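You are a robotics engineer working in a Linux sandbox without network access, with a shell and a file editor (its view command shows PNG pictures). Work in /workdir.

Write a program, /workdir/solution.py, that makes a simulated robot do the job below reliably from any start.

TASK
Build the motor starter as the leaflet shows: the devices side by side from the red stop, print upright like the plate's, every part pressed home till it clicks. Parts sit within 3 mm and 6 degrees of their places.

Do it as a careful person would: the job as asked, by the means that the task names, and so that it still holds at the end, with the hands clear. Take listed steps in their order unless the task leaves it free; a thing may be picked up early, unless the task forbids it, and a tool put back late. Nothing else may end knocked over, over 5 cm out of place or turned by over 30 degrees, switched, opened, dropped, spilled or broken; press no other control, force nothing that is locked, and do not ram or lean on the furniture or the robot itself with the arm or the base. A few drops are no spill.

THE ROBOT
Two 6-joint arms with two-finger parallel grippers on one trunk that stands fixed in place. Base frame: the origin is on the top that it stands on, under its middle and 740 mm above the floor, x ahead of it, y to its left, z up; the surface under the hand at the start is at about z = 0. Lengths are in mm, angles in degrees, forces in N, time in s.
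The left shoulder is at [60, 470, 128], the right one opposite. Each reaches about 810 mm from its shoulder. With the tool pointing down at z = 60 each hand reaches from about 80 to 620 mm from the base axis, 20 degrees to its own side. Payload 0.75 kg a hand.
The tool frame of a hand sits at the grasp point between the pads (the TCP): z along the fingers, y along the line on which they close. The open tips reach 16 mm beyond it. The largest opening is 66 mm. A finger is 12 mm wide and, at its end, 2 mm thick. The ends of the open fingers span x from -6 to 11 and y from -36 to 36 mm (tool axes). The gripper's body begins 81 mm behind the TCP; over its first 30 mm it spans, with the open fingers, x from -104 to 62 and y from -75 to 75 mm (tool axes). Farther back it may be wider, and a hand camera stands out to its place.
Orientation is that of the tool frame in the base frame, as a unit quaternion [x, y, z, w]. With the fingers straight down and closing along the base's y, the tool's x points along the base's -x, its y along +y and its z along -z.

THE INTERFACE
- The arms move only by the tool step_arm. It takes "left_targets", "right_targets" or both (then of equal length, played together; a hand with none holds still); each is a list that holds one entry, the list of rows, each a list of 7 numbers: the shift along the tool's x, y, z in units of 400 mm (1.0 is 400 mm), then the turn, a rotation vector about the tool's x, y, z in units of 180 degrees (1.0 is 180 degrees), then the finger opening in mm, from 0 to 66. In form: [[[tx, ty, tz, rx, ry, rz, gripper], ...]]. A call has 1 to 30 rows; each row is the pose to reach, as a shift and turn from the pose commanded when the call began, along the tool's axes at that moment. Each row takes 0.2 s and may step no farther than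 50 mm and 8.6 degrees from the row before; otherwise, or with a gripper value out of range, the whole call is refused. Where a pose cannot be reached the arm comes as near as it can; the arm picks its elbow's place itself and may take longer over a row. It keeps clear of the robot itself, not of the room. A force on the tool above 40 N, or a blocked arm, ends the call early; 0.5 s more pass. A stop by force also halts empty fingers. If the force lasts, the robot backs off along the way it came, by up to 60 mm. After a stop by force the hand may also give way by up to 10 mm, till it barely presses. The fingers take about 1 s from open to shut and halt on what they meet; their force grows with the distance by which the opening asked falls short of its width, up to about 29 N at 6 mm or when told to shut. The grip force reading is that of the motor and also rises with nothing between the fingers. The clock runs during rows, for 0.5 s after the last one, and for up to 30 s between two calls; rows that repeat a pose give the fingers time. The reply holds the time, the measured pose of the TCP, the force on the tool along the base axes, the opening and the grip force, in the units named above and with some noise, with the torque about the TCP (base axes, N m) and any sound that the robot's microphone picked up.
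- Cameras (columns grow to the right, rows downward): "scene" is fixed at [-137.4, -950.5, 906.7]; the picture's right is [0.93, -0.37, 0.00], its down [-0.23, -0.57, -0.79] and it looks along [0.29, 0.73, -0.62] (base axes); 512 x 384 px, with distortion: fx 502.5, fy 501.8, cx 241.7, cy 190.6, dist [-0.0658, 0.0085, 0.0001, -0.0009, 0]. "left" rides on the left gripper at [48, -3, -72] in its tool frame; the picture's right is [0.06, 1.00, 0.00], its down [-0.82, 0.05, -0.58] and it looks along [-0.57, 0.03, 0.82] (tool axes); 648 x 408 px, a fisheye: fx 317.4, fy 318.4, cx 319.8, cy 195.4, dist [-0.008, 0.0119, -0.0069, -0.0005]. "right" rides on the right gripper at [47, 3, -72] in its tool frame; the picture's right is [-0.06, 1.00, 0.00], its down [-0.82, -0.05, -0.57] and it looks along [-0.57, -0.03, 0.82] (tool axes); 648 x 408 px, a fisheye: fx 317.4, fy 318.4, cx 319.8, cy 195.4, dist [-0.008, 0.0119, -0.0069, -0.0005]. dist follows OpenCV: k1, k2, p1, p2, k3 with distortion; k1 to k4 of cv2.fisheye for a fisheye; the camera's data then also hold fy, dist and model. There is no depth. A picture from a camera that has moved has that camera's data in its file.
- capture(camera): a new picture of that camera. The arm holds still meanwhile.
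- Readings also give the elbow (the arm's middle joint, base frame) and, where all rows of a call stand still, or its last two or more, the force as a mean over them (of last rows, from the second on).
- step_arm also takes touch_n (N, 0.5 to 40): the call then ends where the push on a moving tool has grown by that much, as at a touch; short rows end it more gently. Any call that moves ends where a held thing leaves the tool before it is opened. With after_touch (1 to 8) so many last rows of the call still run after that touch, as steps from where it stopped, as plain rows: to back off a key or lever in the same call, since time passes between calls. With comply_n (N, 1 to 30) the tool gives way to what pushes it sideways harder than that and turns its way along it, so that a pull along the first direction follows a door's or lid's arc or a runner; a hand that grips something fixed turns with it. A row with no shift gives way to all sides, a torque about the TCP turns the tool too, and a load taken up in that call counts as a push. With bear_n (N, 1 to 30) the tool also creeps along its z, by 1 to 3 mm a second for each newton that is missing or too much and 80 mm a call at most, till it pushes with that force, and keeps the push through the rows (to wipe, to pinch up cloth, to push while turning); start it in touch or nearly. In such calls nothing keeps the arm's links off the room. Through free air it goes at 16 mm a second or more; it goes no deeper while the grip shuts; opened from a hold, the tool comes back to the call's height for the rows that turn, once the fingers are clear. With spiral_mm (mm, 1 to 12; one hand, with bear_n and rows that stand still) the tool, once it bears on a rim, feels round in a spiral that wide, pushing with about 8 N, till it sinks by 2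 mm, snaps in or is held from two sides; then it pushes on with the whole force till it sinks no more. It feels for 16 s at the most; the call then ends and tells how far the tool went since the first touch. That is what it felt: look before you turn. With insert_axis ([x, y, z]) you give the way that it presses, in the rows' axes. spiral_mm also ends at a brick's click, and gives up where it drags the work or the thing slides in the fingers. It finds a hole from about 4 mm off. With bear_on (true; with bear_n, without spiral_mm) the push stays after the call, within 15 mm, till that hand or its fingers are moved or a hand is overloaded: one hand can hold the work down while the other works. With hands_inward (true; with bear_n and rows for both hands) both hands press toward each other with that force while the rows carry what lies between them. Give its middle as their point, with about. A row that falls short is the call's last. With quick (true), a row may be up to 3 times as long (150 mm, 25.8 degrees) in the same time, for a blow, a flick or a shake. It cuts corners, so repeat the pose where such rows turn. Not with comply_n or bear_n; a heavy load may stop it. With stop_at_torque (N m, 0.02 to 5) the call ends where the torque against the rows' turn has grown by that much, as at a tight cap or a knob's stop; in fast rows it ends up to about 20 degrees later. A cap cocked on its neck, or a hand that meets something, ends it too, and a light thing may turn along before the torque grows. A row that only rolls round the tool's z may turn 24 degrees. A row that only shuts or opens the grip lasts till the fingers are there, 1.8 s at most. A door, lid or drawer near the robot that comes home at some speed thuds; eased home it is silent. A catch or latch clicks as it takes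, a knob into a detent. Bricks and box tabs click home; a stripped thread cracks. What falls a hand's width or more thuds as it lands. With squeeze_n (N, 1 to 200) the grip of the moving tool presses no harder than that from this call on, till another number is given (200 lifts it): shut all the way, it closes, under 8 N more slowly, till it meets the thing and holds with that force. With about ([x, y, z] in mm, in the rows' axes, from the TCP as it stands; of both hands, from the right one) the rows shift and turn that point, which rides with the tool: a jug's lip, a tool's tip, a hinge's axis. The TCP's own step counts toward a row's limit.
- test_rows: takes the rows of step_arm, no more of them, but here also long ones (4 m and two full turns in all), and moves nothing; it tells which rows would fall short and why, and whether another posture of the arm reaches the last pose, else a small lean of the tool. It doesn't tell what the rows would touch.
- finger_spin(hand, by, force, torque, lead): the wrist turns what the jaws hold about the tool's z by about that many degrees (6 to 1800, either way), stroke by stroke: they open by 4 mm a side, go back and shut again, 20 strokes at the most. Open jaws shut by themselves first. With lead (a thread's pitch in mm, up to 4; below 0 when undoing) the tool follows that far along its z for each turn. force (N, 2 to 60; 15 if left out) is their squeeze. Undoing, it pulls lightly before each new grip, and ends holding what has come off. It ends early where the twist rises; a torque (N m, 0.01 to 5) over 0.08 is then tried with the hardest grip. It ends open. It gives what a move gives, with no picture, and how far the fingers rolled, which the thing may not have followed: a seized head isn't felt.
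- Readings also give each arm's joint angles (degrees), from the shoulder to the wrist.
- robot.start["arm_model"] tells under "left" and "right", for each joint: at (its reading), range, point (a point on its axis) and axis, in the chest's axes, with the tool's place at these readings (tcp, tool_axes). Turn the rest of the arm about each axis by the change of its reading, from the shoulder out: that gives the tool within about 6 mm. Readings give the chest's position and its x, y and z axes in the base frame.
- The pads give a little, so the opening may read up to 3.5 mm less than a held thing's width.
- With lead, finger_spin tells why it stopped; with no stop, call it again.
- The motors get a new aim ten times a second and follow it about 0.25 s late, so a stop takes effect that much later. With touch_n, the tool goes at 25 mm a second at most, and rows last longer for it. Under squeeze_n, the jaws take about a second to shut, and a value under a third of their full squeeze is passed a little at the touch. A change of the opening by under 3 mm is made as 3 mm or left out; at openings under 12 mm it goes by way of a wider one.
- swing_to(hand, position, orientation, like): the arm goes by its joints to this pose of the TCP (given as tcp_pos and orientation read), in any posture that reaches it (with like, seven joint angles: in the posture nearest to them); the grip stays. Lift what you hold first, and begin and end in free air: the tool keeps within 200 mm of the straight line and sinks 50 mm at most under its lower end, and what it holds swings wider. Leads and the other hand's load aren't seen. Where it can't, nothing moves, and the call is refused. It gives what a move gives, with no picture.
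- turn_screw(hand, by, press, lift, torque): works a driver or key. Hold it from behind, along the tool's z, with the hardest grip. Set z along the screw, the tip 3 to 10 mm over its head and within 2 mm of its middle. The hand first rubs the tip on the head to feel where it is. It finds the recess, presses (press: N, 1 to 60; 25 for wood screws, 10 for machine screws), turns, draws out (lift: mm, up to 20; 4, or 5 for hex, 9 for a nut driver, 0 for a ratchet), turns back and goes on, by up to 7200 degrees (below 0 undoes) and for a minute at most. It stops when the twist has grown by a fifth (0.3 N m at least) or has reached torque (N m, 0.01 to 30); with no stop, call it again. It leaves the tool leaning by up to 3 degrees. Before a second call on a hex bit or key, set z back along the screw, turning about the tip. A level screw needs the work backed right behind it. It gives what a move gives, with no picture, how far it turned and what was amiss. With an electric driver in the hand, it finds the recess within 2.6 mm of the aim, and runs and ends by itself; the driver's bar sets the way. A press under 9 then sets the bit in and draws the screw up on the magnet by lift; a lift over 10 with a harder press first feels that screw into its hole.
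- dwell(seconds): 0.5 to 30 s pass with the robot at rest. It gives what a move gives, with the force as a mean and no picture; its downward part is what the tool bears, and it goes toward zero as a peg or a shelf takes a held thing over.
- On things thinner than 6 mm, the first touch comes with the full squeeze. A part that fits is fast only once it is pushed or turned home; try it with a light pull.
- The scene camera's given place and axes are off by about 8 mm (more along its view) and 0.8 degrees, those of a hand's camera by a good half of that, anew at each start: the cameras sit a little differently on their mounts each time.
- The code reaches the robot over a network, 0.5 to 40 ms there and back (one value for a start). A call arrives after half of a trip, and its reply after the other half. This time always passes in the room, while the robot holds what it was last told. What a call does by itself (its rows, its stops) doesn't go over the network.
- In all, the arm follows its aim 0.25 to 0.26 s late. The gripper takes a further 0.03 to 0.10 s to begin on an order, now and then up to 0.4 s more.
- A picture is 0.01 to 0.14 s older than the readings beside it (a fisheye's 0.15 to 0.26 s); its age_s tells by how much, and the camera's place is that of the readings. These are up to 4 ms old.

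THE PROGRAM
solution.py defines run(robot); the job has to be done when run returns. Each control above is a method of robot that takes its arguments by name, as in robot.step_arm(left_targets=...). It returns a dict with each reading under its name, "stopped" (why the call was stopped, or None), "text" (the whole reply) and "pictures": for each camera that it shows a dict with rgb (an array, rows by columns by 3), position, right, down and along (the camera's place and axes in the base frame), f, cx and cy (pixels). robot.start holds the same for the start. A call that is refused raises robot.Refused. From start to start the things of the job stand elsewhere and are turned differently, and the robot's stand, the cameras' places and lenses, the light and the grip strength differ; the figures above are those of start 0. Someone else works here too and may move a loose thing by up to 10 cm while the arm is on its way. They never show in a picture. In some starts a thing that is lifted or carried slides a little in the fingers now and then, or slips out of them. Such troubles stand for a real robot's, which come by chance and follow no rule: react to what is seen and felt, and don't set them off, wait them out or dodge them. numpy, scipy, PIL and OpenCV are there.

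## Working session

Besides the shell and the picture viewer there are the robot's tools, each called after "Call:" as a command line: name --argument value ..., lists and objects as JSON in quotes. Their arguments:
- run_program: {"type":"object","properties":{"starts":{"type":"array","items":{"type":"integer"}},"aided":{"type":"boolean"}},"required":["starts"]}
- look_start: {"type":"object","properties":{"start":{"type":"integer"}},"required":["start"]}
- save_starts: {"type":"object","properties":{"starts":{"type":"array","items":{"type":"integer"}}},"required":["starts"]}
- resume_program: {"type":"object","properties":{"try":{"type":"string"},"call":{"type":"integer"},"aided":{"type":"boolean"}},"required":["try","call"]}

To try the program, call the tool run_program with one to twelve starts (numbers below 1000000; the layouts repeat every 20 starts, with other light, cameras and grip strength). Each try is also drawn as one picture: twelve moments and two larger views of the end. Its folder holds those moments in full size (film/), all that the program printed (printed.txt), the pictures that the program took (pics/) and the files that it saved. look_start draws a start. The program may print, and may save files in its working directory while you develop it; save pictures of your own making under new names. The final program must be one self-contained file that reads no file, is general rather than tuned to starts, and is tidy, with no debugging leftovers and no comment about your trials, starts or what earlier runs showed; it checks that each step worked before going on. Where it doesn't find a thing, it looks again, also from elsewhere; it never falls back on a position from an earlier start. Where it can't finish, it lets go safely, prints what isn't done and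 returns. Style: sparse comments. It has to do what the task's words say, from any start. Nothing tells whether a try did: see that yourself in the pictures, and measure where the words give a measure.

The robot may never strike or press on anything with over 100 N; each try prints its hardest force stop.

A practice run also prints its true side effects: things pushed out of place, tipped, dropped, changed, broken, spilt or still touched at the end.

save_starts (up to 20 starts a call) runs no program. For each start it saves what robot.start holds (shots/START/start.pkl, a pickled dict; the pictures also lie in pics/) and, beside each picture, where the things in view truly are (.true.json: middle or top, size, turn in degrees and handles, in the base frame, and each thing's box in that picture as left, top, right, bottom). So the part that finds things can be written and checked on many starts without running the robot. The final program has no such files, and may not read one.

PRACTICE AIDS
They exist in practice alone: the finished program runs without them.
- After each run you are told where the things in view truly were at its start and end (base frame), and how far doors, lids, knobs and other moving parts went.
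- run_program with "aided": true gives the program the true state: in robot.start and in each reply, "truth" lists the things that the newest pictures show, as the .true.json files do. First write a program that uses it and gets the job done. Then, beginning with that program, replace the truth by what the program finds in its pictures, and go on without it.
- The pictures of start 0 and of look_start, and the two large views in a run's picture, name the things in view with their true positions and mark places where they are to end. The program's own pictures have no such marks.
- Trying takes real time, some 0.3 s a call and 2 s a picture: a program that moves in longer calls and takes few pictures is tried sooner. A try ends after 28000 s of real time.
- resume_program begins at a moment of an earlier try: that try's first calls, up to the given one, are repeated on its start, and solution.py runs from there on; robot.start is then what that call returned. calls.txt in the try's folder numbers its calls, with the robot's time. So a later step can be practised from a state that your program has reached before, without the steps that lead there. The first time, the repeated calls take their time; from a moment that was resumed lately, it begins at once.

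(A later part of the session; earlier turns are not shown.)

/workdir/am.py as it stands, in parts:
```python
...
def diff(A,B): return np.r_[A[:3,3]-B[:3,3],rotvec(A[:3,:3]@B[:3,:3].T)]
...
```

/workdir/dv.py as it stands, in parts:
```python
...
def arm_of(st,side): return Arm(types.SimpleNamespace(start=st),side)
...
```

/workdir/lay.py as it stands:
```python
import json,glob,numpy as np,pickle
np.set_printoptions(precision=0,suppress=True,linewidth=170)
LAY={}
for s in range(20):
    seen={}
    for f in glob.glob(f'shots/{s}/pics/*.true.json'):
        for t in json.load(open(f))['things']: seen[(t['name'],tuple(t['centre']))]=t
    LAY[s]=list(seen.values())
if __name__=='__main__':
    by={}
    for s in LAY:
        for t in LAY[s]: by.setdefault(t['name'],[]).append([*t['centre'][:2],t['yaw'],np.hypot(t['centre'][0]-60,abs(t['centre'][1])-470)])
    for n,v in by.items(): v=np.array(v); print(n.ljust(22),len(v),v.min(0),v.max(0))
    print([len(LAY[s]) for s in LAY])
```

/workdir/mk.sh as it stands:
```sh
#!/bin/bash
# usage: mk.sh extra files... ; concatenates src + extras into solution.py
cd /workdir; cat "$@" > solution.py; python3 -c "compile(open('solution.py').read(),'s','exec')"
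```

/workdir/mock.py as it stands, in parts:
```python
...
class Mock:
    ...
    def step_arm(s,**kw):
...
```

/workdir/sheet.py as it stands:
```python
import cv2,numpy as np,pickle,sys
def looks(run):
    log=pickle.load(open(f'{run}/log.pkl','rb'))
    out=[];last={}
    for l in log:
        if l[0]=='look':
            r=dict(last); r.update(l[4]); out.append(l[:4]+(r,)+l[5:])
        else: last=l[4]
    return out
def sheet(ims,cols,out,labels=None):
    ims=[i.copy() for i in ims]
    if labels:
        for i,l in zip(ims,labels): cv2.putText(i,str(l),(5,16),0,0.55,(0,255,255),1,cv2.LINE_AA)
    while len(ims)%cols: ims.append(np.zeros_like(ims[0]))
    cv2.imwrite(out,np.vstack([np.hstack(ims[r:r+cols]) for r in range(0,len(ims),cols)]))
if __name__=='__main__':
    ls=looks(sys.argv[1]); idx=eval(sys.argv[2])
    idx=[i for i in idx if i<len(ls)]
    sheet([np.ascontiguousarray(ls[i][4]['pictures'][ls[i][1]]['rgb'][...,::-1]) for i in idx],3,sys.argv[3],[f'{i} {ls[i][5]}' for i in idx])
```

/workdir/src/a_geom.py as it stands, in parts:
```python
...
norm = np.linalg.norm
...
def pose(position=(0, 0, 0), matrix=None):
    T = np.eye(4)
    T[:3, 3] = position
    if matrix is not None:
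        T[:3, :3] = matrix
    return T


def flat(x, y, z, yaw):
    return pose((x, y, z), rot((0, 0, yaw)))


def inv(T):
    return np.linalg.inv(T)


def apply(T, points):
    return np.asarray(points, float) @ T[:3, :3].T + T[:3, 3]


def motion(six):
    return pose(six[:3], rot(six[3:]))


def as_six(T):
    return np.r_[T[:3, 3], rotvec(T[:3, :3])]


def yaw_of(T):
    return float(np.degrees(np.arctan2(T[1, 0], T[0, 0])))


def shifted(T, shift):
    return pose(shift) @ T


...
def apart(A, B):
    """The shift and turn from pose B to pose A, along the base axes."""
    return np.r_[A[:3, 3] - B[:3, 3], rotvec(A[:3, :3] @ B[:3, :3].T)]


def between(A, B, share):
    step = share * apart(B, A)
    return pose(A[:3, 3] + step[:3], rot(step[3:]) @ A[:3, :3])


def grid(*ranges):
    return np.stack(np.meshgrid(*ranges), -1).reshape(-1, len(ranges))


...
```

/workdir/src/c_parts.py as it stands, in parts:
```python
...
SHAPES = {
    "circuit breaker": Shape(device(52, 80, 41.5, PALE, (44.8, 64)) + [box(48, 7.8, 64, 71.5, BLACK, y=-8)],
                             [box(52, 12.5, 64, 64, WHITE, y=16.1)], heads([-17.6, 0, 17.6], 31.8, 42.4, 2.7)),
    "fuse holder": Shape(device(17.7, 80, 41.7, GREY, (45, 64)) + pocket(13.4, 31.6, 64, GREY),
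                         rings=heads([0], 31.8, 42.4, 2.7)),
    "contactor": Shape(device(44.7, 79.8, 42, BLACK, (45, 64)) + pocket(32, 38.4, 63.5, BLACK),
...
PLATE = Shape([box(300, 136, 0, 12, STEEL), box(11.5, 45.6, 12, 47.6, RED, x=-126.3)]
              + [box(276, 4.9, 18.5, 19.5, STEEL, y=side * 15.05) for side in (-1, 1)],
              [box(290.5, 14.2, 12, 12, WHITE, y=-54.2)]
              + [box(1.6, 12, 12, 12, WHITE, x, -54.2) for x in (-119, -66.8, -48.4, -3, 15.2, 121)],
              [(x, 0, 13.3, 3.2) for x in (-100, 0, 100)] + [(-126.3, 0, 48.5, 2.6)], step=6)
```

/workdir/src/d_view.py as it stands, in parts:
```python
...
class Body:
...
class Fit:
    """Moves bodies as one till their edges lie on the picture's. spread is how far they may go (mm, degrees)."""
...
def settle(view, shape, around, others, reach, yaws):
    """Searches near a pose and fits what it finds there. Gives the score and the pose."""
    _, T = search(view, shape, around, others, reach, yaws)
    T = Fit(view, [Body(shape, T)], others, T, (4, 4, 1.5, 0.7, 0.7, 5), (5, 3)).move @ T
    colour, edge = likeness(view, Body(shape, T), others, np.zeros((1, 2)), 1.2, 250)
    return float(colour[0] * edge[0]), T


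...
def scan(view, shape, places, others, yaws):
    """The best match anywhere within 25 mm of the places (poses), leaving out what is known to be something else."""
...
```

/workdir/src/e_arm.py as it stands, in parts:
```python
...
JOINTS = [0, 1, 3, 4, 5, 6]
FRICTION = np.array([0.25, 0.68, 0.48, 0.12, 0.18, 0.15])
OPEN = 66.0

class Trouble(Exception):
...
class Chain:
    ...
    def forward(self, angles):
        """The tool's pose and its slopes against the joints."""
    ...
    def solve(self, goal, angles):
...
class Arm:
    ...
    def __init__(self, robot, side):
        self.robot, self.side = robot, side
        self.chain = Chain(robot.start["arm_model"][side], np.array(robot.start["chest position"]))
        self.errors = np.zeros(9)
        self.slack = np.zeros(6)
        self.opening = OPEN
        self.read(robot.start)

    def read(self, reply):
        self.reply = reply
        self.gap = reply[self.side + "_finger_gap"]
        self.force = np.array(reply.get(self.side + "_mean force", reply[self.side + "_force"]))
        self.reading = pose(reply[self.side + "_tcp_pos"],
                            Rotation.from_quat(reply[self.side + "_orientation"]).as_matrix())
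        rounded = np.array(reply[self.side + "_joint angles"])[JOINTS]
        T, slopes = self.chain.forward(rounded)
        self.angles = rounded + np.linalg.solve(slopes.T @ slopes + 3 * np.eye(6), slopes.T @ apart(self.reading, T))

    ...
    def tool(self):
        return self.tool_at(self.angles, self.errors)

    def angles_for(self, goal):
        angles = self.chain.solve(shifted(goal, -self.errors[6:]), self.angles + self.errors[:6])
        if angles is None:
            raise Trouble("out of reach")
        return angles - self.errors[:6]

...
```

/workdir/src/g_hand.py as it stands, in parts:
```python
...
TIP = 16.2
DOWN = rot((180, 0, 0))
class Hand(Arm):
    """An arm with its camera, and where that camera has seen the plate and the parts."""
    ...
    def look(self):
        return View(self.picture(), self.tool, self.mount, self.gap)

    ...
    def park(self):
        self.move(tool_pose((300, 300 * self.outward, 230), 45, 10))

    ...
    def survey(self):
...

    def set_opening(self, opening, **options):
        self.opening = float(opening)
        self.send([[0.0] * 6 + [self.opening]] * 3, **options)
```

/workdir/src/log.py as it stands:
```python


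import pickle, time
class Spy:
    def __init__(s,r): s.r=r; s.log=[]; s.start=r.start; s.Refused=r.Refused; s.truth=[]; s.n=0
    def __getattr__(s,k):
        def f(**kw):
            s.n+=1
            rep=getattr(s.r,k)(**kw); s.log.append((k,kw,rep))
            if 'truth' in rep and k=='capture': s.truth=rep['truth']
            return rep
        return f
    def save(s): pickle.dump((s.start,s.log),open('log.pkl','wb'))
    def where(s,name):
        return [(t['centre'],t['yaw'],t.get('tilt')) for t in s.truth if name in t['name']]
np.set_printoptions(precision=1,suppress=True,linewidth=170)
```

View /workdir/tmp/a.png

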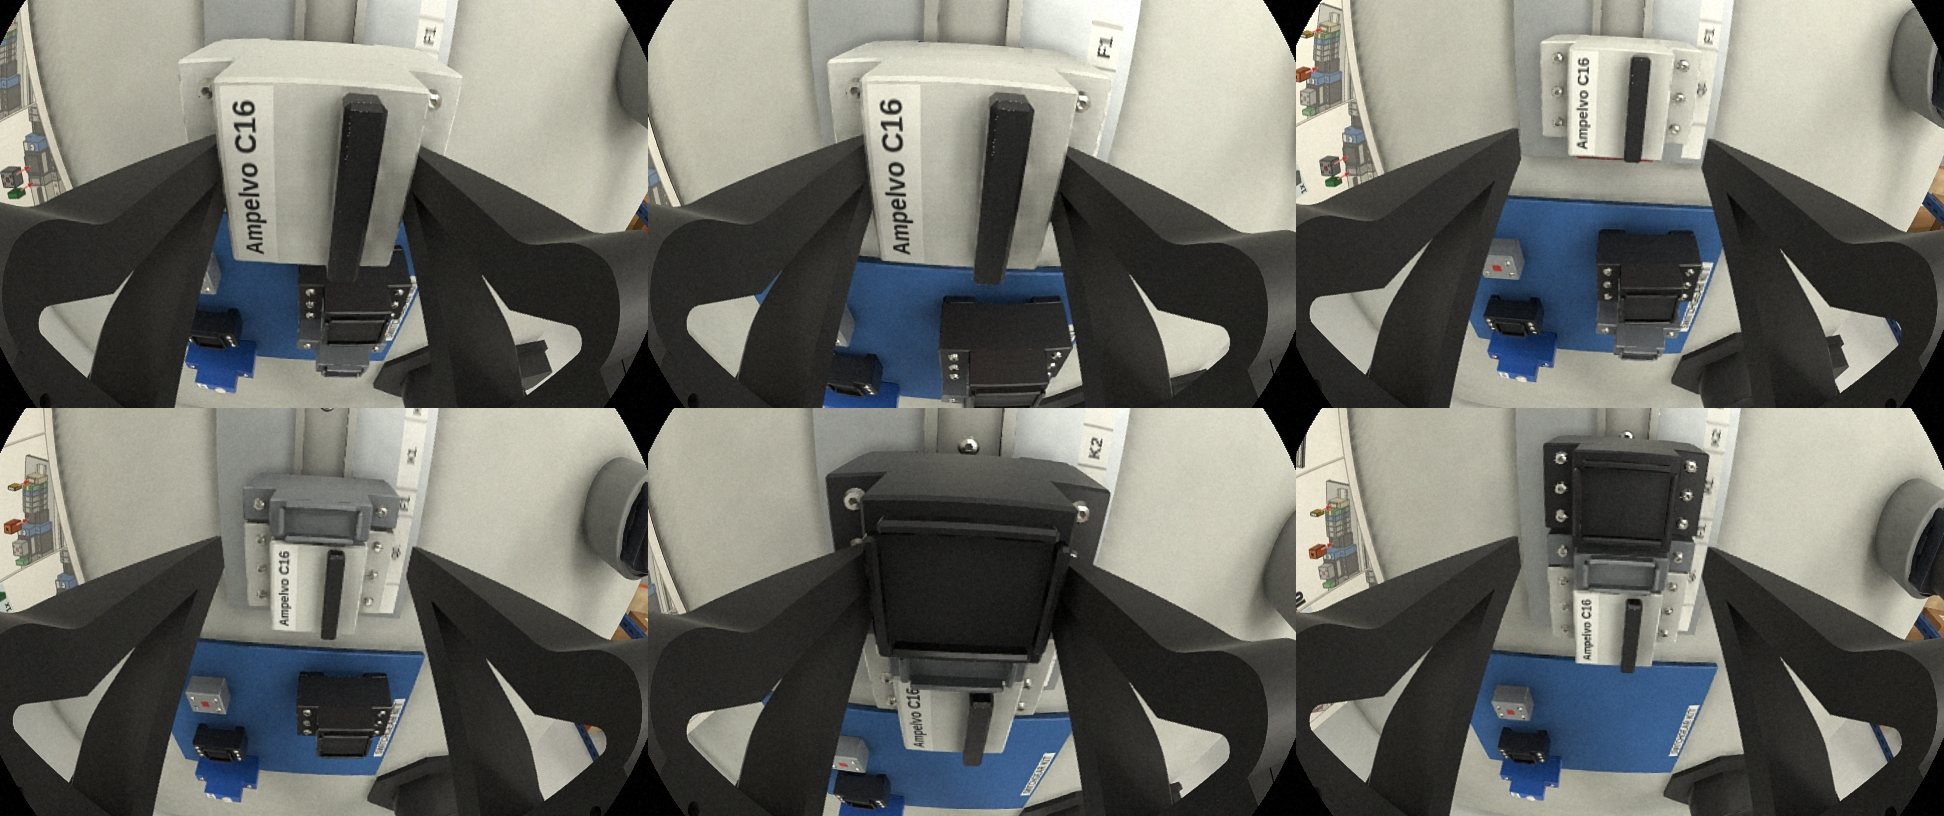

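```bash
cd /workdir && python3 - <<'E'
s=open('src/e_arm.py').read()
s=s.replace('''FRICTION = np.array([0.25, 0.68, 0.48, 0.12, 0.18, 0.15])
''','''FRICTION = np.array([0.25, 0.62, 0.42, 0.12, 0.14, 0.17])  # degrees by which a sliding joint trails its aim
STIFFNESS = np.array([1.2, 4.4, 3.9, 1.4, 0.7, 0.3])  # N m per degree
SMOOTH = [1, 3, 4, 5]  # the joints that can make small steps
''')
s=s.replace('''        self.opening = OPEN
        self.read''','''        self.opening, self.heard = OPEN, ""
        self.read''')
s=s.replace('''        self.reply = reply
''','''        self.reply = reply
        self.heard += str(reply.get("heard", ""))
''')
a=s.index('    def angles_for')
s=s[:a]+'''    def angles_for(self, goal, near=None):
        near = self.angles if near is None else near
        angles = self.chain.solve(shifted(goal, -self.errors[6:]), near + self.errors[:6])
        if angles is None:
            raise Trouble("out of reach")
        return angles - self.errors[:6]

    def slopes_at(self, point):
        """How a point given in the tool's axes shifts, and how the tool turns, with each joint."""
        T, slopes = self.chain.forward(self.angles + self.errors[:6])
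        slopes[:3] += np.radians(np.cross(slopes[3:].T, T[:3, :3] @ point)).T
        return slopes

    def rows(self, aims):
        back = inv(self.chain.forward(self.angles + self.slack)[0])
        return [[*map(float, as_six(back @ self.chain.forward(aim)[0]) / (400, 400, 400, 180, 180, 180)), self.opening]
                for aim in aims]

    def send(self, aims, **options):
        self.read(self.robot.step_arm(**{self.side + "_targets": [self.rows(aims)]}, **options))

    def follow(self, path, **options):
        """Leads each joint along the path by its friction, and lets it rest at the end."""
        before = self.angles
        steps = np.diff([before, *path], axis=0)
        leads = FRICTION * np.clip(steps / (0.02 * np.abs(steps).max(1, keepdims=True) + 1e-6), -1, 1)
        aims = list(path + leads)
        self.send(aims + [aims[-1], aims[-1], path[-1]], **options)
        slid = (np.abs(self.angles - before) > 2 * FRICTION) | bool(self.reply["stopped"])
        self.slack = np.where(slid, 0, np.clip(path[-1] - self.angles, -FRICTION, FRICTION))

    def move(self, goal, step=28.0, **options):
        """Goes straight to goal, step mm a row at most."""
        start = self.tool
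        way = apart(goal, start)
        count = max(norm(way[:3]) / step, norm(way[3:]) / 5.5)
        if count > 23:
            self.move(between(start, goal, 0.5), step, **options)
            return None if self.reply["stopped"] else self.move(goal, step, **options)
        steps = np.r_[0.5, np.ones(max(0, int(count) - 1)), 0.7, 0.45, 0.25, 0.1]
        path = [self.angles]
        for share in np.cumsum(steps) / steps.sum():
            path.append(self.angles_for(between(start, goal, share), path[-1]))
        self.follow(np.array(path[1:]), **options)

    def miss(self, goal, point):
        return apply(goal, point) - apply(self.tool, point)

    def ease(self, goal, point, **options):
        """Brings a point of the tool to where it would be at goal with the shoulder and the wrist alone."""
        turn = np.zeros(6)
        wanted = np.r_[self.miss(goal, point), apart(goal, self.tool)[5]]
        turn[SMOOTH] = np.linalg.solve(self.slopes_at(point)[[0, 1, 2, 5]][:, SMOOTH], wanted)
        turn[np.abs(turn) < 0.06] = 0
        self.follow(self.angles + np.outer([0.25, 0.5, 0.75, 0.92, 1], turn), **options)

    def trim(self, goal, point, across=0.6, height=2.0):
        for _ in range(4):
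            miss = self.miss(goal, point)
            if norm(miss[:2]) < across and abs(miss[2]) < height or self.reply["stopped"]:
                return
            self.ease(shifted(goal, (0, 0, -miss[2] if abs(miss[2]) < height else 0)), point)

    def bear(self, force, point):
        """Pushes with about that force (base axes) at a point of the tool, by leading each joint as its load asks."""
        load = np.degrees(self.slopes_at(point)[:3].T @ force) / 1000 / STIFFNESS
        start, aim = self.angles + self.slack, self.angles + load + FRICTION * np.sign(load) * (0, 1, 0, 0, 0, 0)
        self.send([*np.linspace(start, aim, 5)[1:], aim, aim])
        self.slack = np.zeros(6) if self.reply["stopped"] else aim - self.angles

    def set_opening(self, opening):
        self.opening = float(opening)
        self.send([self.angles + self.slack] * 3)
'''
open('src/e_arm.py','w').write(s)
s=open('src/g_hand.py').read()
s=s[:s.index('    def set_opening')].rstrip()+'\n'
open('src/g_hand.py','w').write(s)
E
cat > e7.py <<'E'

GR={'circuit breaker':(-3,44.5,44.8),'fuse holder':(0,44.5,45),'contactor':(-3,45,45),'timer':(0,44.5,44.8),'relay socket':(1,16,57.7),
 'grey terminal':(0,33,37.7),'blue terminal':(0,33,37.7),'earth terminal':(0,33,37.7),'end stop':(0,18,45.9),
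 'fuse carrier':(-2.5,8.5,29.5),'auxiliary block':(-3,9,35.9),'relay':(-3,17,27.9),'marker':(-2.5,9,27.7)}
SEQ=[('circuit breaker',-93.5,14),('fuse holder',-58,14),('contactor',-26,14),('timer',6,14),('relay socket',29.5,14),('grey terminal',50,14),('grey terminal',62.5,14),('grey terminal',75,14),('blue terminal',87.5,14),('earth terminal',100,14),('end stop',113.5,14),
 ('fuse carrier',-58,78),('auxiliary block',-26,78),('relay',29.5,46),('marker',113.5,46)]
ORD={'left':['circuit breaker','contactor','fuse holder','timer','relay socket','auxiliary block'],'right':['earth terminal','end stop','grey terminal','grey terminal','grey terminal','blue terminal','relay','fuse carrier','marker']}
def level(T): return flat(*T[:3,3],yaw_of(T))
def job(robot):
    L=Hand(robot,'left'); R=Hand(robot,'right'); R.park(); L.park(); K={}
    for H in (L,R):
        views=H.survey(); print(H.errors,H.places['plate'][:2,3])
        places=[H.places['board']@flat(x,y,8,0) for x,y in grid(np.arange(-100,101,50),np.arange(-125,126,50))]
        known=K[H.side]=[]
        for n in ORD[H.side]:
            sc,T=max((scan(v,SHAPES[n],places,known,(-12,-4,4,12)) for v in views),key=lambda e:e[0]); known.append(Body(SHAPES[n],T,n))
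    seated=[]; H=None
    for n,sx,sz in SEQ:
        gx,tip,w=GR[n]; N=L if n in ORD['left'] else R
        if H and H is not N: H.park()
        H=N; known=K[H.side]
        b=[k for k in known if k.name==n][0]; known.remove(b); grip=pose((gx,0,tip+TIP),DOWN)
        H.opening=min(66,w+16); tips=np.array([3,0,10.])
        H.move(shifted(level(b.T)@grip,(0,0,100)))
        for up in (40,0):
            v=H.look(); sc,b.T=settle(v,b.shape,level(b.T),known,12,(-4,0,4)); print(n,'seen',round(sc,2),b.T[:3,3])
            if sc<.25: print('lost'); return
            H.move(shifted(level(b.T)@grip,(0,0,up+(0 if up else 2))),step=20)
        G=level(b.T)@grip; m0=H.miss(G,tips); H.trim(G,tips,1.2,1.5); print(' at grip',m0,H.miss(G,tips),H.reply['stopped'])
        H.set_opening(0); held=inv(H.tool)@b.T
        H.move(shifted(G,(0,0,90)),step=20); print(' gap',H.gap,H.heard); H.heard=''
        def in_hand(v,held):
            f=Fit(v,[Body(b.shape,v.tool@held)],[],v.tool,(4,1.5,4,1,4,2),(12,6,3)); held=inv(v.tool)@f.move@v.tool@held
            print('  held',as_six(grip@held),round(f.support,2),end=' '); return held
        held=pose(held[:3,3]*(1,0,1),DOWN); held=in_hand(H.look(),held); print()
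        seat=flat(sx,0,sz,0); P=H.places['plate']
        for up,dx in (((85,8),(14,6),(10,1.5)) if sz<20 else ((108-sz,0),(10,0))):
            G=P@shifted(seat,(dx,0,up))@inv(held); H.move(G,step=28 if up>20 else 14)
            if H.gap<w-5: print('dropped',H.reply['stopped'],H.heard); H.look(); return
            m=H.miss(G,held[:3,3])
            v=H.look(); held=in_hand(v,held)
            f=Fit(v,[Body(PLATE,P)]+[Body(s.shape,P@s.T) for s in seated],[Body(b.shape,v.tool@held)],P@seat,(4,4,3,.5,.5,.7),(10,5,3)); P=f.move@P
            print('miss',m,'plate',f.six,round(f.support,2),'on',as_six(inv(P@seat)@v.tool@held),robot.where(n.split()[-1] if n!='relay' else 'orange')[:1] if 'term' not in n else '')
        foot=held[:3,3]; G=P@seat@inv(held)
        def tell(t): print('  ',t,as_six(inv(P@seat)@H.tool@held),H.force,H.heard,H.reply['stopped'])
        H.trim(shifted(G,(0,0,9)),foot); tell('trim')
        H.ease(shifted(G,(0,0,-2)),foot); tell('down')
        for F in (6,10,14,18,22,26,30):
            if H.heard: break
            H.bear((0,0,-F),foot); tell(F)
        H.bear((0,0,0),foot); tell('rest'); H.heard=''
        H.set_opening(min(66,w+12)); H.move(shifted(H.tool,(0,0,50)),step=15); v=H.look()
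        print(' after',[x for x in robot.where('') if abs(x[0][1]+25+sx)<5 and abs(x[0][0]-270)<20],H.heard)
        seated.append(Body(b.shape,seat))
        H.move(shifted(H.tool,(0,0,max(0,135-H.tool[2,3]))))
    H.park()
def run(robot):
    S=Spy(robot)
    try: job(S)
    finally: S.save(); print('\n'*30+' '*1500)
E
./mk.sh src/[a-g]_*.py src/log.py e7.py
```

```text
(no output)
```

Call:
run_program --starts '[0]' --aided true

```text
start 0: the program crashed; ended at 299 s after 155 calls; force stops 0; side effects: ms socket is still touched; picture: runs/009_start0/film.png
truly, at the start (base frame, mm): circuit breaker middle [240.0, 358.0, 44.0], turned -87.0 degrees; fuse holder middle [240.0, 283.0, 43.0], turned -94.0 degrees; rail contactor middle [240.0, 212.0, 42.0], turned -88.0 degrees; blue timer middle [370.0, 369.0, 42.0], turned -92.0 degrees; relay socket middle [370.0, 307.0, 27.0], turned -85.0 degrees; grey terminal middle [237.0, -243.0, 31.0], turned -93.0 degrees; grey terminal middle [232.0, -295.0, 31.0], turned -100.0 degrees; grey terminal middle [226.0, -346.0, 31.0], turned -94.0 degrees; blue terminal middle [221.0, -400.0, 31.0], turned -98.0 degrees; earth terminal middle [322.0, -252.0, 31.0], turned -91.0 degrees; end stop middle [316.0, -307.0, 27.0], turned -93.0 degrees; fuse carrier middle [310.0, -366.0, 19.0], turned -92.0 degrees; auxiliary block middle [370.0, 225.0, 20.0], turned -86.0 degrees; orange relay middle [401.0, -291.0, 25.0], turned -92.0 degrees; yellow marker middle [392.0, -375.0, 19.0], turned -92.0 degrees; mounting plate middle [270.0, -25.0, 24.0], turned -90.0 degrees
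truly, at the end (base frame, mm): circuit breaker middle [270.0, 68.0, 49.0], turned -91.0 degrees; fuse holder middle [270.0, 33.0, 48.0], turned -90.0 degrees; rail contactor middle [270.0, 1.0, 47.0], turned -90.0 degrees; blue timer middle [270.0, -36.0, 47.0], turned -90.0 degrees; relay socket middle [371.0, 308.0, 116.0], turned -85.0 degrees; grey terminal middle [237.0, -243.0, 31.0], turned -93.0 degrees; grey terminal middle [232.0, -295.0, 31.0], turned -100.0 degrees; grey terminal middle [226.0, -346.0, 31.0], turned -94.0 degrees; blue terminal middle [221.0, -400.0, 31.0], turned -98.0 degrees; earth terminal middle [322.0, -252.0, 31.0], turned -91.0 degrees; end stop middle [316.0, -307.0, 27.0], turned -93.0 degrees; fuse carrier middle [310.0, -366.0, 19.0], turned -92.0 degrees; auxiliary block middle [370.0, 225.0, 20.0], turned -86.0 degrees; orange relay middle [401.0, -291.0, 25.0], turned -92.0 degrees; yellow marker middle [392.0, -375.0, 19.0], turned -92.0 degrees; switchgear kit board middle [308.0, 287.0, 4.0], turned -90.0 degrees
   8. ]
relay socket seen 0.44 [376.1 306.    8.4]
 at grip [ 0.1 -1.4 -2.6] [-0.3  0.  -0.9] None
 gap 56.9 
  held [-0.5  0.  -1.5  0.3  1.1 -0.2] 0.45 






























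                                                                                                                                                                                                                                                                                                                                                                                                                                                                                                                                                                                                                                                                                                                                                                                                                                                                                                                                                                                                                                                                                                                                                                                                                                                                                                                                                                                                                                                                                                                                                            
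Traceback (most recent call last):
  File "solution.py", line 774, in run
    try: job(S)
         ~~~^^^
  File "solution.py", line 753, in job
    G=P@shifted(seat,(dx,0,up))@inv(held); H.move(G,step=28 if up>20 else 14)
                                           ~~~~~~^^^^^^^^^^^^^^^^^^^^^^^^^^^^
  File "solution.py", line 564, in move
    path.append(self.angles_for(between(start, goal, share), path[-1]))
                ~~~~~~~~~~~~~~~^^^^^^^^^^^^^^^^^^^^^^^^^^^^^^^^^^^^^^^
  File "solution.py", line 526, in angles_for
    raise Trouble("out of reach")
<run_path>.Trouble: out of reach
```

```bash
cd /workdir && grep -v '^ *$' runs/009_start0/printed.txt | head -80 | cut -c1-200
```

```text
[ 0.   0.2 -0.3  0.3 -1.3 -5.3 -0.  -0.   1.1] [273.6 -27.4]
[ 0.   0.5 -0.9  0.9  0.2 -2.1 -0.  -0.   1.4] [268.2 -17.8]
circuit breaker seen 0.77 [245.9 356.9   9.4]
circuit breaker seen 0.72 [246.1 356.4   9.6]
 at grip [ 1.  -0.8 -1.2] [-0.2 -0.4 -0.4] None
 gap 44.5 
  held [-0.2 -0.1 -1.2  0.  -1.   0.3] 0.52 
  held [-0.4 -0.3 -1.3 -0.1 -0.9  0.2] 0.51 miss [-2.3 -3.8  5.1] plate [-1.  -1.2  0.9 -0.  -0.  -0. ] 0.7 on [ 4.9  3.2 78.9 -0.6  1.4  0.2] [([273.0, 62.0, 129.0], -90.0, 3)]
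  held [-0.3 -0.2 -1.3 -0.  -0.9  0.3] 0.52 miss [-2.4  3.3  0.9] plate [ 1.3  0.5 -0.4 -0.  -0.1 -0.2] 0.66 on [ 8.1  2.1 13.5  0.4 -0.1  0.4] [([272.0, 59.0, 64.0], -90.0, 1)]
  held [-0.3 -0.4 -1.2 -0.2 -0.9  0.3] 0.5 miss [ 1.6 -0.2  1.3] plate [-0.5  0.  -0.3 -0.1 -0.1 -0.2] 0.65 on [ 1.8 -1.9  9.1 -0.1  0.3 -0. ] [([269.0, 66.0, 59.0], -91.0, 1)]
   trim [-0.2 -0.5  9.5  0.2  0.7 -0.1] [ 1.8 -2.  -3.4]  None
   down [ 0.4 -0.6  1.9  0.2  1.2 -0.3] [-0.3  1.4 -2.6]  None
   6 [ 0.4 -0.6  1.8  0.2  1.2 -0.3] [-0.   1.6  2.8]  None
   10 [ 0.3 -0.6  1.   0.2  1.2 -0.2] [-1.4  3.9  6.5]  None
   14 [ 0.4 -0.5  1.   0.2  1.3 -0.3] [-2.2  6.3 13.2]  None
   18 [ 0.2 -0.5  0.8  0.2  1.3 -0.2] [-1.3  4.7 16. ]  None
   22 [ 0.2 -0.5  0.7  0.2  1.3 -0.2] [ 0.6  1.4 20.4]  None
   26 [-1.9 -0.5 -0.5 -0.   1.7 -0.2] [-0.9  2.9 24.5] snap None
   rest [-2.  -0.5 -0.6 -0.   1.7 -0.2] [ 3.2 -3.5 -0.3] snap None
 after [([270.0, 68.0, 49.0], -91.0, 0)] 
fuse holder seen 0.67 [245.4 281.2   9.2]
fuse holder seen 0.64 [245.6 281.2   9. ]
 at grip [-1.2  0.4 -4. ] [ 0.3  1.1 -0.1] None
 gap 44.1 
  held [-0.2  0.1 -0.8  0.3 -0.7 -0.4] 0.58 
  held [-0.3  0.4 -0.8  0.5 -0.6 -0.1] 0.55 miss [-2.6 -2.3  3.8] plate [-0.   0.1  0.2 -0.   0.  -0.3] 0.72 on [ 5.5  2.7 81.1 -0.1  1.   0.8] [([273.0, 25.0, 129.0], -90.0, 2)]
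  held [-0.2  0.6 -0.8  0.7 -0.7  0. ] 0.51 miss [-3.2  2.5  1.7] plate [-0.   0.3  0.4  0.2 -0.1  0.1] 0.56 on [ 8.6  3.2 11.9  0.4 -0.1  0.2] [([274.0, 24.0, 61.0], -90.0, 1)]
  held [-1.3  0.6 -0.5  0.8  0.7 -0.3] 0.51 miss [ 1.5 -0.7  3.8] plate [ 0.  -0.9 -0.3 -0.1  0.  -0.1] 0.58 on [-0.3 -0.6  6.8  0.1  1.6 -0.2] [([269.0, 32.0, 55.0], -90.0, 2)]
   trim [-0.6 -0.   7.5  0.3  1.7 -0.1] [-0.6  1.  -0.1]  None
   down [0.2 0.4 4.5 0.4 1.7 0.1] [-2.8  7.9  1.9]  None
   6 [0.3 0.3 4.3 0.4 1.8 0.2] [-1.9  4.5 11.5]  None
   10 [0.4 0.8 2.1 0.3 1.8 0.2] [-2.   4.3 12.8]  None
   14 [ 0.1  0.5 -0.5  0.2  2.   0.2] [ 0.2 -0.1 18.2] snap None
   rest [ 0.1  0.5 -0.6  0.2  2.   0.2] [ 0.6 -0.8  2.8] snap None
 after [([270.0, 31.0, 48.0], -90.0, 3)] 
contactor seen 0.59 [245.9 208.9   8.6]
contactor seen 0.5 [244.3 209.9   8.2]
 at grip [-1.4  0.  -2.8] [ 0.3 -0.6  0.5] None
 gap 44.5 
  held [ 0.2 -0.1  1.  -0.  -1.2 -0.1] 0.57 
  held [ 0.2  0.2  1.   0.5 -1.2 -0.1] 0.51 miss [-3.2  2.9  2.7] plate [ 0.6  1.   0.   0.1 -0.  -0.1] 0.66 on [10.1  2.6 82.2  0.7  0.5  0.1] [([273.0, -11.0, 130.0], -90.0, 2)]
  held [ 0.3  0.7 -0.1  1.1 -1.6  0. ] 0.45 miss [ 4.1 -3.5  3.1] plate [-1.3 -1.4  0.3 -0.   0.2 -0.1] 0.51 on [ 3.9 -2.3  9.5 -0.   0.2 -0.1] [([267.0, -4.0, 59.0], -90.0, 2)]
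  held [ 0.2  0.7  0.6  1.2 -1.4 -0.1] 0.43 miss [-0.2  1.9  0.8] plate [ 0.   0.4  0.   0.1 -0.  -0. ] 0.49 on [ 3.3 -0.2  9.8  0.2  0.  -0.3] [([270.0, -3.0, 58.0], -91.0, 1)]
   trim [ 0.1 -0.   9.9  0.2  0.6 -0. ] [-0.4 -1.6 -4.4]  None
   down [ 0.7  0.6  4.1  0.2  0.9 -0. ] [-0.4  1.9 -1.5]  None
   6 [ 0.2  0.4  1.3  0.1  1.1 -0. ] [ 0.4 -1.5  0.1]  None
   10 [ 0.1  0.3  0.4  0.1  1.1 -0.1] [-1.6  3.4  5.5]  None
   14 [ 0.2  0.3  0.2  0.1  1.1 -0.1] [-1.9  3.8 10.9]  None
   18 [ 0.2  0.3  0.1  0.1  1.  -0.1] [-2.9  5.8 15.6]  None
   22 [-0.   0.3 -0.1  0.1  1.1 -0.1] [-1.4  3.4 19.4]  None
   26 [-1.8 -0.3 -1.1  0.2  1.5 -0.3] [-2.9  5.6 23.9] snap None
   rest [-1.9 -0.1 -1.2  0.2  1.6 -0.3] [ 0.9 -3.8 -4.6] snap None
 after [([270.0, 1.0, 47.0], -90.0, 0)] 
timer seen 0.8 [375.8 368.4   8.6]
timer seen 0.82 [376.3 368.4   8.6]
 at grip [-2.8 -0.2 -1.9] [-0.1  0.1 -1.1] None
 gap 44.1 
  held [-0.3  0.5 -1.2  0.6  0.3 -0.3] 0.62 
  held [-0.4  0.8 -1.5  0.8 -0.2  0.1] 0.54 miss [-3.8  0.1  7.7] plate [ 0.   0.3 -0.9  0.1 -0.1  0. ] 0.58 on [ 8.1  3.9 77.9  0.5  0.7  0.3] [([273.0, -41.0, 124.0], -90.0, 1)]
  held [-0.2  0.4 -1.   0.5 -0.8 -0.3] 0.54 miss [ 1.1 -0.6  3.8] plate [ 0.  -0.1  1.1 -0.1  0.2 -0. ] 0.5 on [ 5.6 -1.4  9.6 -0.5 -0.4 -0. ] [([269.0, -38.0, 56.0], -90.0, 1)]
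  held [-0.2  0.4 -0.7  0.5 -0.8 -0.3] 0.62 miss [ 0.4 -1.  -0.2] plate [-0.  -0.3 -0.  -0.1  0.  -0. ] 0.5 on [ 0.6 -0.  10.6  0.3  0.   0. ] [([270.0, -33.0, 57.0], -90.0, 1)]
   trim [ 2.5  1.9 14.8  0.6 -0.2  0. ] [ 2.  -3.3  0.8]  None
   down [ 2.4  0.6  6.3 -0.   0.4  0. ] [-4.7 11.9 -3. ]  None
   6 [ 2.8  0.3  2.  -0.1  0.6 -0. ] [-2.9  5.8 -0.4]  None
   10 [ 2.7  0.1  0.3 -0.2  0.8 -0. ] [ 1.8 -4.1 11.2]  None
   14 [ 2.7  0.2  0.3 -0.1  1.  -0.1] [-3.6  8.2 11.7]  None
   18 [ 2.8  0.3  0.3 -0.   1.1 -0.2] [-0.4  0.5 18.4]  None
   22 [ 3.   0.5  0.5 -0.   1.1 -0.2] [-0.8  0.7 21.6]  None
   26 [ 3.1  0.5  0.5 -0.1  1.3 -0.2] [-5.4 13.  22.6]  None
   30 [ 3.2  0.5  0.5 -0.   1.4 -0.2] [-6.2 12.5 25.8]  None
   rest [ 4.3  0.4  0.8  0.   1.2 -0.3] [-1.   2.9 -2.3]  None
 after [] 
relay socket seen 0.58 [374.7 306.6   8. ]
relay socket seen 0.44 [376.1 306.    8.4]
 at grip [ 0.1 -1.4 -2.6] [-0.3  0.  -0.9] None
 gap 56.9 
  held [-0.5  0.  -1.5  0.3  1.1 -0.2] 0.45 
Traceback (most recent call last):
```

```bash
cd /workdir && cat > t8.py <<'E'
from dv import *
U=np.array([400,400,400,180,180,180])
def moves(run,side):
    st,log=pickle.load(open(f'runs/{run}/log.pkl','rb')); A=arm_of(st,side); cmd=A.reading.copy(); D=[]
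    for i,(k,kw,r) in enumerate(log):
        if k=='step_arm' and side+'_targets' in kw:
            pa=A.angles.copy(); rows=np.array(kw[side+'_targets'][0]); c0=cmd
            aims=[cmd@motion(x[:6]*U) for x in rows]; cmd=aims[-1]; A.read(r)
            D.append(dict(i=i,c0=c0,aims=aims,q0=pa,q=A.angles.copy(),gap=A.gap,open=rows[-1,6],stop=r['stopped'],z=A.reading[2,3],force=A.force))
    return A,D,log
if __name__=='__main__':
  A,D,log=moves('009_start0','left')
  for i,(k,kw,r) in enumerate(log):
    if k=='capture' and i>60:
        print(i,[(x['centre'][1:],x['tilt'],x['foot_top_z'][0]) for x in r['truth'] if x['name'] in('fuse holder','circuit breaker','rail contactor','blue timer') and x['centre'][1]<100])
  for d in D:
    if len(d['aims'])>7:
        ql=A.chain.solve(d['aims'][-2],d['q']); qp=A.chain.solve(d['aims'][-6],d['q'])
        print(d['i'],int(d['open']==0),(d['q']-d['q0']).round(1),'lag',ql-d['q'])
E
python3 t8.py | cut -c1-150
```

```text
64 [([68.0, 49.0], 0, 13.0)]
66 [([68.0, 49.0], 0, 13.0), ([25.0, 129.0], 2, 94.0)]
68 [([68.0, 49.0], 0, 13.0), ([24.0, 61.0], 1, 26.0)]
70 [([68.0, 49.0], 0, 13.0), ([32.0, 55.0], 2, 20.0)]
82 [([68.0, 49.0], 0, 13.0), ([31.0, 48.0], 3, 13.0)]
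85 [([68.0, 49.0], 0, 13.0), ([31.0, 48.0], 3, 13.0)]
87 [([68.0, 49.0], 0, 13.0), ([31.0, 48.0], 3, 13.0)]
92 [([68.0, 49.0], 0, 13.0), ([31.0, 48.0], 3, 13.0)]
94 [([68.0, 49.0], 0, 13.0), ([31.0, 48.0], 3, 13.0), ([-11.0, 130.0], 2, 95.0)]
96 [([68.0, 49.0], 0, 13.0), ([31.0, 48.0], 3, 13.0), ([-4.0, 59.0], 2, 23.0)]
98 [([68.0, 49.0], 0, 13.0), ([31.0, 48.0], 3, 13.0), ([-3.0, 58.0], 1, 23.0)]
112 [([68.0, 49.0], 0, 13.0), ([33.0, 48.0], 1, 13.0), ([1.0, 47.0], 0, 13.0)]
115 [([68.0, 49.0], 0, 13.0), ([33.0, 48.0], 1, 13.0), ([1.0, 47.0], 0, 13.0)]
117 [([68.0, 49.0], 0, 13.0), ([33.0, 48.0], 1, 13.0), ([1.0, 47.0], 0, 13.0)]
122 [([68.0, 49.0], 0, 13.0), ([33.0, 48.0], 1, 13.0), ([1.0, 47.0], 0, 13.0)]
124 [([68.0, 49.0], 0, 13.0), ([33.0, 48.0], 1, 13.0), ([1.0, 47.0], 0, 13.0), ([-41.0, 124.0], 1, 90.0)]
126 [([68.0, 49.0], 0, 13.0), ([33.0, 48.0], 1, 13.0), ([1.0, 47.0], 0, 13.0), ([-38.0, 56.0], 1, 23.0)]
128 [([68.0, 49.0], 0, 13.0), ([33.0, 48.0], 1, 13.0), ([1.0, 47.0], 0, 13.0), ([-33.0, 57.0], 1, 23.0)]
144 [([68.0, 49.0], 0, 13.0), ([33.0, 48.0], 0, 13.0), ([1.0, 47.0], 0, 13.0), ([-36.0, 47.0], 0, 13.0)]
147 [([68.0, 49.0], 0, 13.0), ([33.0, 48.0], 0, 13.0), ([1.0, 47.0], 0, 13.0), ([-36.0, 47.0], 0, 13.0)]
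149 [([68.0, 49.0], 0, 13.0), ([33.0, 48.0], 0, 13.0), ([1.0, 47.0], 0, 13.0), ([-36.0, 47.0], 0, 13.0)]
154 [([68.0, 49.0], 0, 13.0), ([33.0, 48.0], 0, 13.0), ([1.0, 47.0], 0, 13.0), ([-36.0, 47.0], 0, 13.0)]
1 0 [-20.8 -13.6  24.5  10.   -9.7  24.2] lag [-0.01 -0.27  0.18 -0.24  0.09  0.46]
2 0 [ -0.6   8.4  -8.2   1.7  19.  -43.1] lag [ 0.53  0.48 -0.62 -0.32  0.21 -0.16]
4 0 [  8.8  -1.1   4.9 -16.3  -6.8 -44.1] lag [ 0.45 -0.52  0.53 -0.39  0.21 -0.06]
6 0 [-7.3 -2.   0.1 16.6 -4.5 63.9] lag [-0.01 -0.41  0.3  -0.09 -0.01  0.46]
7 0 [  3.8  -9.9   8.3   0.8 -18.8  71.6] lag [ 0.62 -0.16  0.21 -0.48  0.    0.81]
9 0 [ 33.4  51.3 -54.  -13.4  13.7  40.6] lag [ 0.27 -0.32  0.69  0.35 -0.81  0.12]
11 0 [  4.5 -14.8  12.6   0.4   0.8 -85.7] lag [ 0.16 -1.27  0.65  0.6  -0.22 -0.34]
13 0 [-43.1 -32.3  37.2  10.6  -2.5   1.3] lag [-0.13 -0.33  0.25 -0.12  0.24  0.2 ]
26 0 [  2.5 -15.2  23.9 -10.8 -11.7  49.6] lag [ 0.3   0.03  0.18 -0.29  0.3   0.56]
28 0 [  0.1   5.    8.7   0.3 -12.5   0.3] lag [ 0.07  0.4   0.49 -0.32  0.23  0.3 ]
30 0 [-0.   3.5  5.1 -0.1 -8.9 -0.2] lag [ 0.14  0.3   0.41 -0.58  0.12  0.36]
31 0 [-0.  -0.2  0.   0.  -0.4 -0.2] lag [-0.03 -0.12 -0.03 -0.41  0.19  0.32]
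32 0 [ 0.   0.4  0.  -0.1 -0.   0.2] lag [-0.1   0.42 -0.02 -0.11  0.37  0.19]
34 1 [ -0.1  -8.1 -12.   -0.4  20.2   0.1] lag [ 0.54 -0.38 -0.9  -0.3   0.42  0.64]
36 1 [ 31.7  48.9 -56.2  -0.5   9.5  29. ] lag [ 0.4   0.14 -0.73  0.09 -0.26  0.24]
38 1 [  0.3   1.6  10.2   0.1 -13.7   0.3] lag [ 0.44 -0.34  0.7   0.22 -0.38  0.09]
40 1 [-0.  -0.8  2.2  0.  -1.  -0.7] lag [-0.35 -1.6   0.49  0.4  -0.29 -0.23]
42 1 [-0.  -0.   0.  -0.4  0.2  0. ] lag [ 0.19 -0.91  0.02 -0.1  -0.09  0.34]
43 1 [ 0. -0. -0.  0.  0.  0.] lag [ 0.15 -0.95  0.09 -0.17 -0.42  0.34]
44 1 [ 0.2  1.  -0.  -0.3 -0.5  0.1] lag [-0.05  0.14  0.08  0.11 -0.48  0.22]
53 0 [-0.  -2.9 -5.8  0.1  8.4 -0.5] lag [ 0.11 -1.29 -0.2   0.25  0.04 -0.  ]
55 0 [-0.  -0.4 -0.7 -0.   1.1 -0. ] lag [ 0.16 -1.16 -0.37  0.36  0.08 -0.  ]
56 0 [-16.7 -38.8  40.5   1.6  -3.6 -19.7] lag [-0.46 -0.61  0.63  0.29  0.08 -0.41]
58 0 [ -0.4   5.    8.7  -0.  -12.9  -1.1] lag [-0.16  0.34  0.28 -0.22  0.26  0.14]
60 0 [-0.   3.5  3.7 -0.1 -7.5  0.7] lag [ 0.31  0.4   0.64 -0.22 -0.02  0.19]
61 0 [ 0.   0.8  0.   0.4 -0.1 -0.5] lag [-0.2   0.45  0.21 -0.12  0.25 -0.32]
63 1 [ -0.   -8.4 -10.7  -0.3  18.4   0.1] lag [ 0.26 -0.34 -0.58 -0.04  0.21  0.26]
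65 1 [ 18.9  46.9 -60.9  -0.2  15.8  23.8] lag [ 0.36  0.02  0.05  0.26 -0.58  0.24]
67 1 [  0.1   1.2  11.3   0.1 -13.6  -0.5] lag [ 0.27 -0.34  1.2   0.58 -0.5  -0.3 ]
69 1 [-0.1 -1.1  3.   0.3 -1.4 -0.3] lag [-0.25 -1.15  0.65  0.47 -0.03 -0.5 ]
71 1 [ 0.  -0.  -0.  -0.2  0.2 -0. ] lag [ 0.1  -1.24  0.24  0.3  -0.1   0.24]
72 1 [ 0.  0. -0.  0.  0. -0.] lag [ 0.13 -0.43  0.28  0.3  -0.43  0.34]
73 1 [ 0.  -0.   0.1 -0.2 -0.2  0.2] lag [ 0.1  -0.36  0.18  0.53 -0.37  0.23]
74 1 [ 0.   0.  -0.1  0.   0.1  0. ] lag [ 0.12 -0.44  0.32  0.61 -0.52  0.27]
75 1 [ 0.   0.3  0.  -0.1 -0.4  0.3] lag [ 0.1   0.99  0.2   0.49 -0.58 -0.03]
81 0 [ 0.  -1.7 -6.1 -0.   8.   0. ] lag [ 0.09 -1.32 -0.18  0.41  0.06 -0.04]
83 0 [-0.  -0.4 -1.9 -0.   2.3 -0. ] lag [ 0.11 -1.3  -0.36  0.39  0.24 -0.01]
84 0 [ -9.7 -37.   43.2   0.5  -8.5  -8.6] lag [-0.29 -0.5   0.51  0.16  0.32 -0.2 ]
86 0 [ -0.2   5.    7.9  -0.3 -11.4   0. ] lag [-0.2   0.46  0.42 -0.12 -0.19  0.27]
88 0 [ 0.   3.   4.1 -0.2 -7.8  0.3] lag [ 0.33  0.48  0.57  0.08 -0.24  0.08]
89 0 [ 0.   0.6 -0.   0.3  0.2 -0.2] lag [-0.05  0.4   0.15  0.23 -0.12 -0.29]
91 1 [-0.  -7.2 -9.8 -0.1 17.1 -0. ] lag [ 0.2  -0.73 -0.96  0.12  0.36  0.19]
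93 1 [ 11.9  45.1 -65.9  -1.   21.8  10.1] lag [ 0.19 -0.89  0.76  0.43 -0.36  0.12]
95 1 [ -0.2  -1.1  15.7   1.1 -13.7  -0.5] lag [-0.4  -0.78  0.8   0.38 -0.98 -0.16]
97 1 [-0.3 -0.4  0.8  0.  -0.9 -0.4] lag [-0.37 -2.11  0.92  0.48 -0.65 -0.08]
99 1 [-0.  -0.  -0.  -0.2  0.5  0.3] lag [ 0.01 -1.31  0.38 -0.   -0.23  0.31]
100 1 [-0.   0.   0.1 -0.  -0.1 -0. ] lag [-0.   -1.34  0.29  0.02  0.03  0.1 ]
101 1 [ 0.  -0.   0.  -0.1  0.1  0. ] lag [-0.01 -1.3   0.36  0.11 -0.07  0.1 ]
102 1 [ 0.   0.6 -0.  -0.1 -0.4  0. ] lag [-0.01 -0.04  0.4   0.32 -0.48  0.08]
111 0 [-0.  -1.4 -8.  -0.   9.1 -0. ] lag [-0.   -1.82  0.79  0.34 -0.68 -0.08]
113 0 [-0.  -0.3 -0.3 -0.   0.5 -0. ] lag [-0.02 -0.91 -0.01  0.34 -0.04  0.01]
114 0 [-48.5 -40.7  51.8   2.  -13.9 -50.6] lag [-0.17 -0.48 -0.29 -0.43  0.08  0.21]
116 0 [  0.3   4.4   8.1  -0.9 -11.8   0.7] lag [ 0.6   0.44  0.26 -0.97 -0.13  0.73]
118 0 [ 0.2  3.6  3.2 -0.4 -7.2  0.1] lag [ 0.35  0.03  0.77 -0.88 -0.18  0.74]
119 0 [-0.   0.1  0.   0.4  0.6 -0.2] lag [ 0.05  0.22  0.33 -0.72  0.11  0.4 ]
121 1 [ 0.1 -7.5 -9.5 -0.5 16.1  0.1] lag [ 0.44 -0.71 -0.59 -0.62  0.31  0.72]
123 1 [ 49.4  54.8 -84.4   0.1  30.5  51.8] lag [ 0.25 -1.05  1.73  0.34 -0.85  0.45]
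125 1 [ -0.   -5.5  23.4   0.8 -17.9  -0. ] lag [-0.11 -1.98  1.2   0.28 -0.48 -0.33]
127 1 [ 0.  -1.1  1.8 -0.7 -0.6  0. ] lag [-0.27 -1.62  0.57  0.15 -0.19  0.07]
129 1 [-0.  -0.  -0.  -0.   0.4 -0. ] lag [ 0.06 -1.31  0.17  0.27 -0.21  0.02]
130 1 [ 0.   0.  -0.5  0.  -0.4  0. ] lag [ 0.02 -0.51  0.61  0.26 -0.44 -0.01]
131 1 [-0.   0.2 -0.5 -0.   0.7 -0. ] lag [ 0.05 -0.43  0.69  0.28 -0.46  0.04]
132 1 [ 0.   0.1 -0.2 -0.2 -0.1  0. ] lag [-0.01 -0.24  0.49  0.46 -0.19  0.  ]
133 1 [-0.   1.1 -0.5  0.3  0.2 -0. ] lag [ 0.06 -0.1   0.7   0.32 -0.65  0.02]
143 0 [ -0.    0.3 -11.8   0.   10.9   0.1] lag [ 0.05 -0.22  0.73  0.41 -0.95 -0.17]
145 0 [ 0.  -0.  -0.   0.2 -0.6  0. ] lag [-0.01 -1.46  1.21  0.22 -0.48  0.05]
146 0 [-40.  -46.   71.8   1.5 -26.8 -36. ] lag [-0.31 -0.91  0.48 -0.37 -0.06  0.25]
148 0 [  0.    4.6   6.9  -1.2 -11.3   0.7] lag [ 0.39  0.12  0.53 -0.66  0.06  0.77]
150 0 [ 0.   3.7  2.8  0.  -6.4  0.4] lag [ 0.31  0.19  0.59 -0.69 -0.23  0.72]
151 0 [ 0.   0.3 -0.   0.3 -0.4 -0.2] lag [-0.18  0.33  0.17 -0.4  -0.23  0.02]
153 1 [ 0.  -8.  -8.5 -0.3 15.8  0.1] lag [ 0.26 -0.85 -0.43 -0.45  0.3   0.4 ]
```

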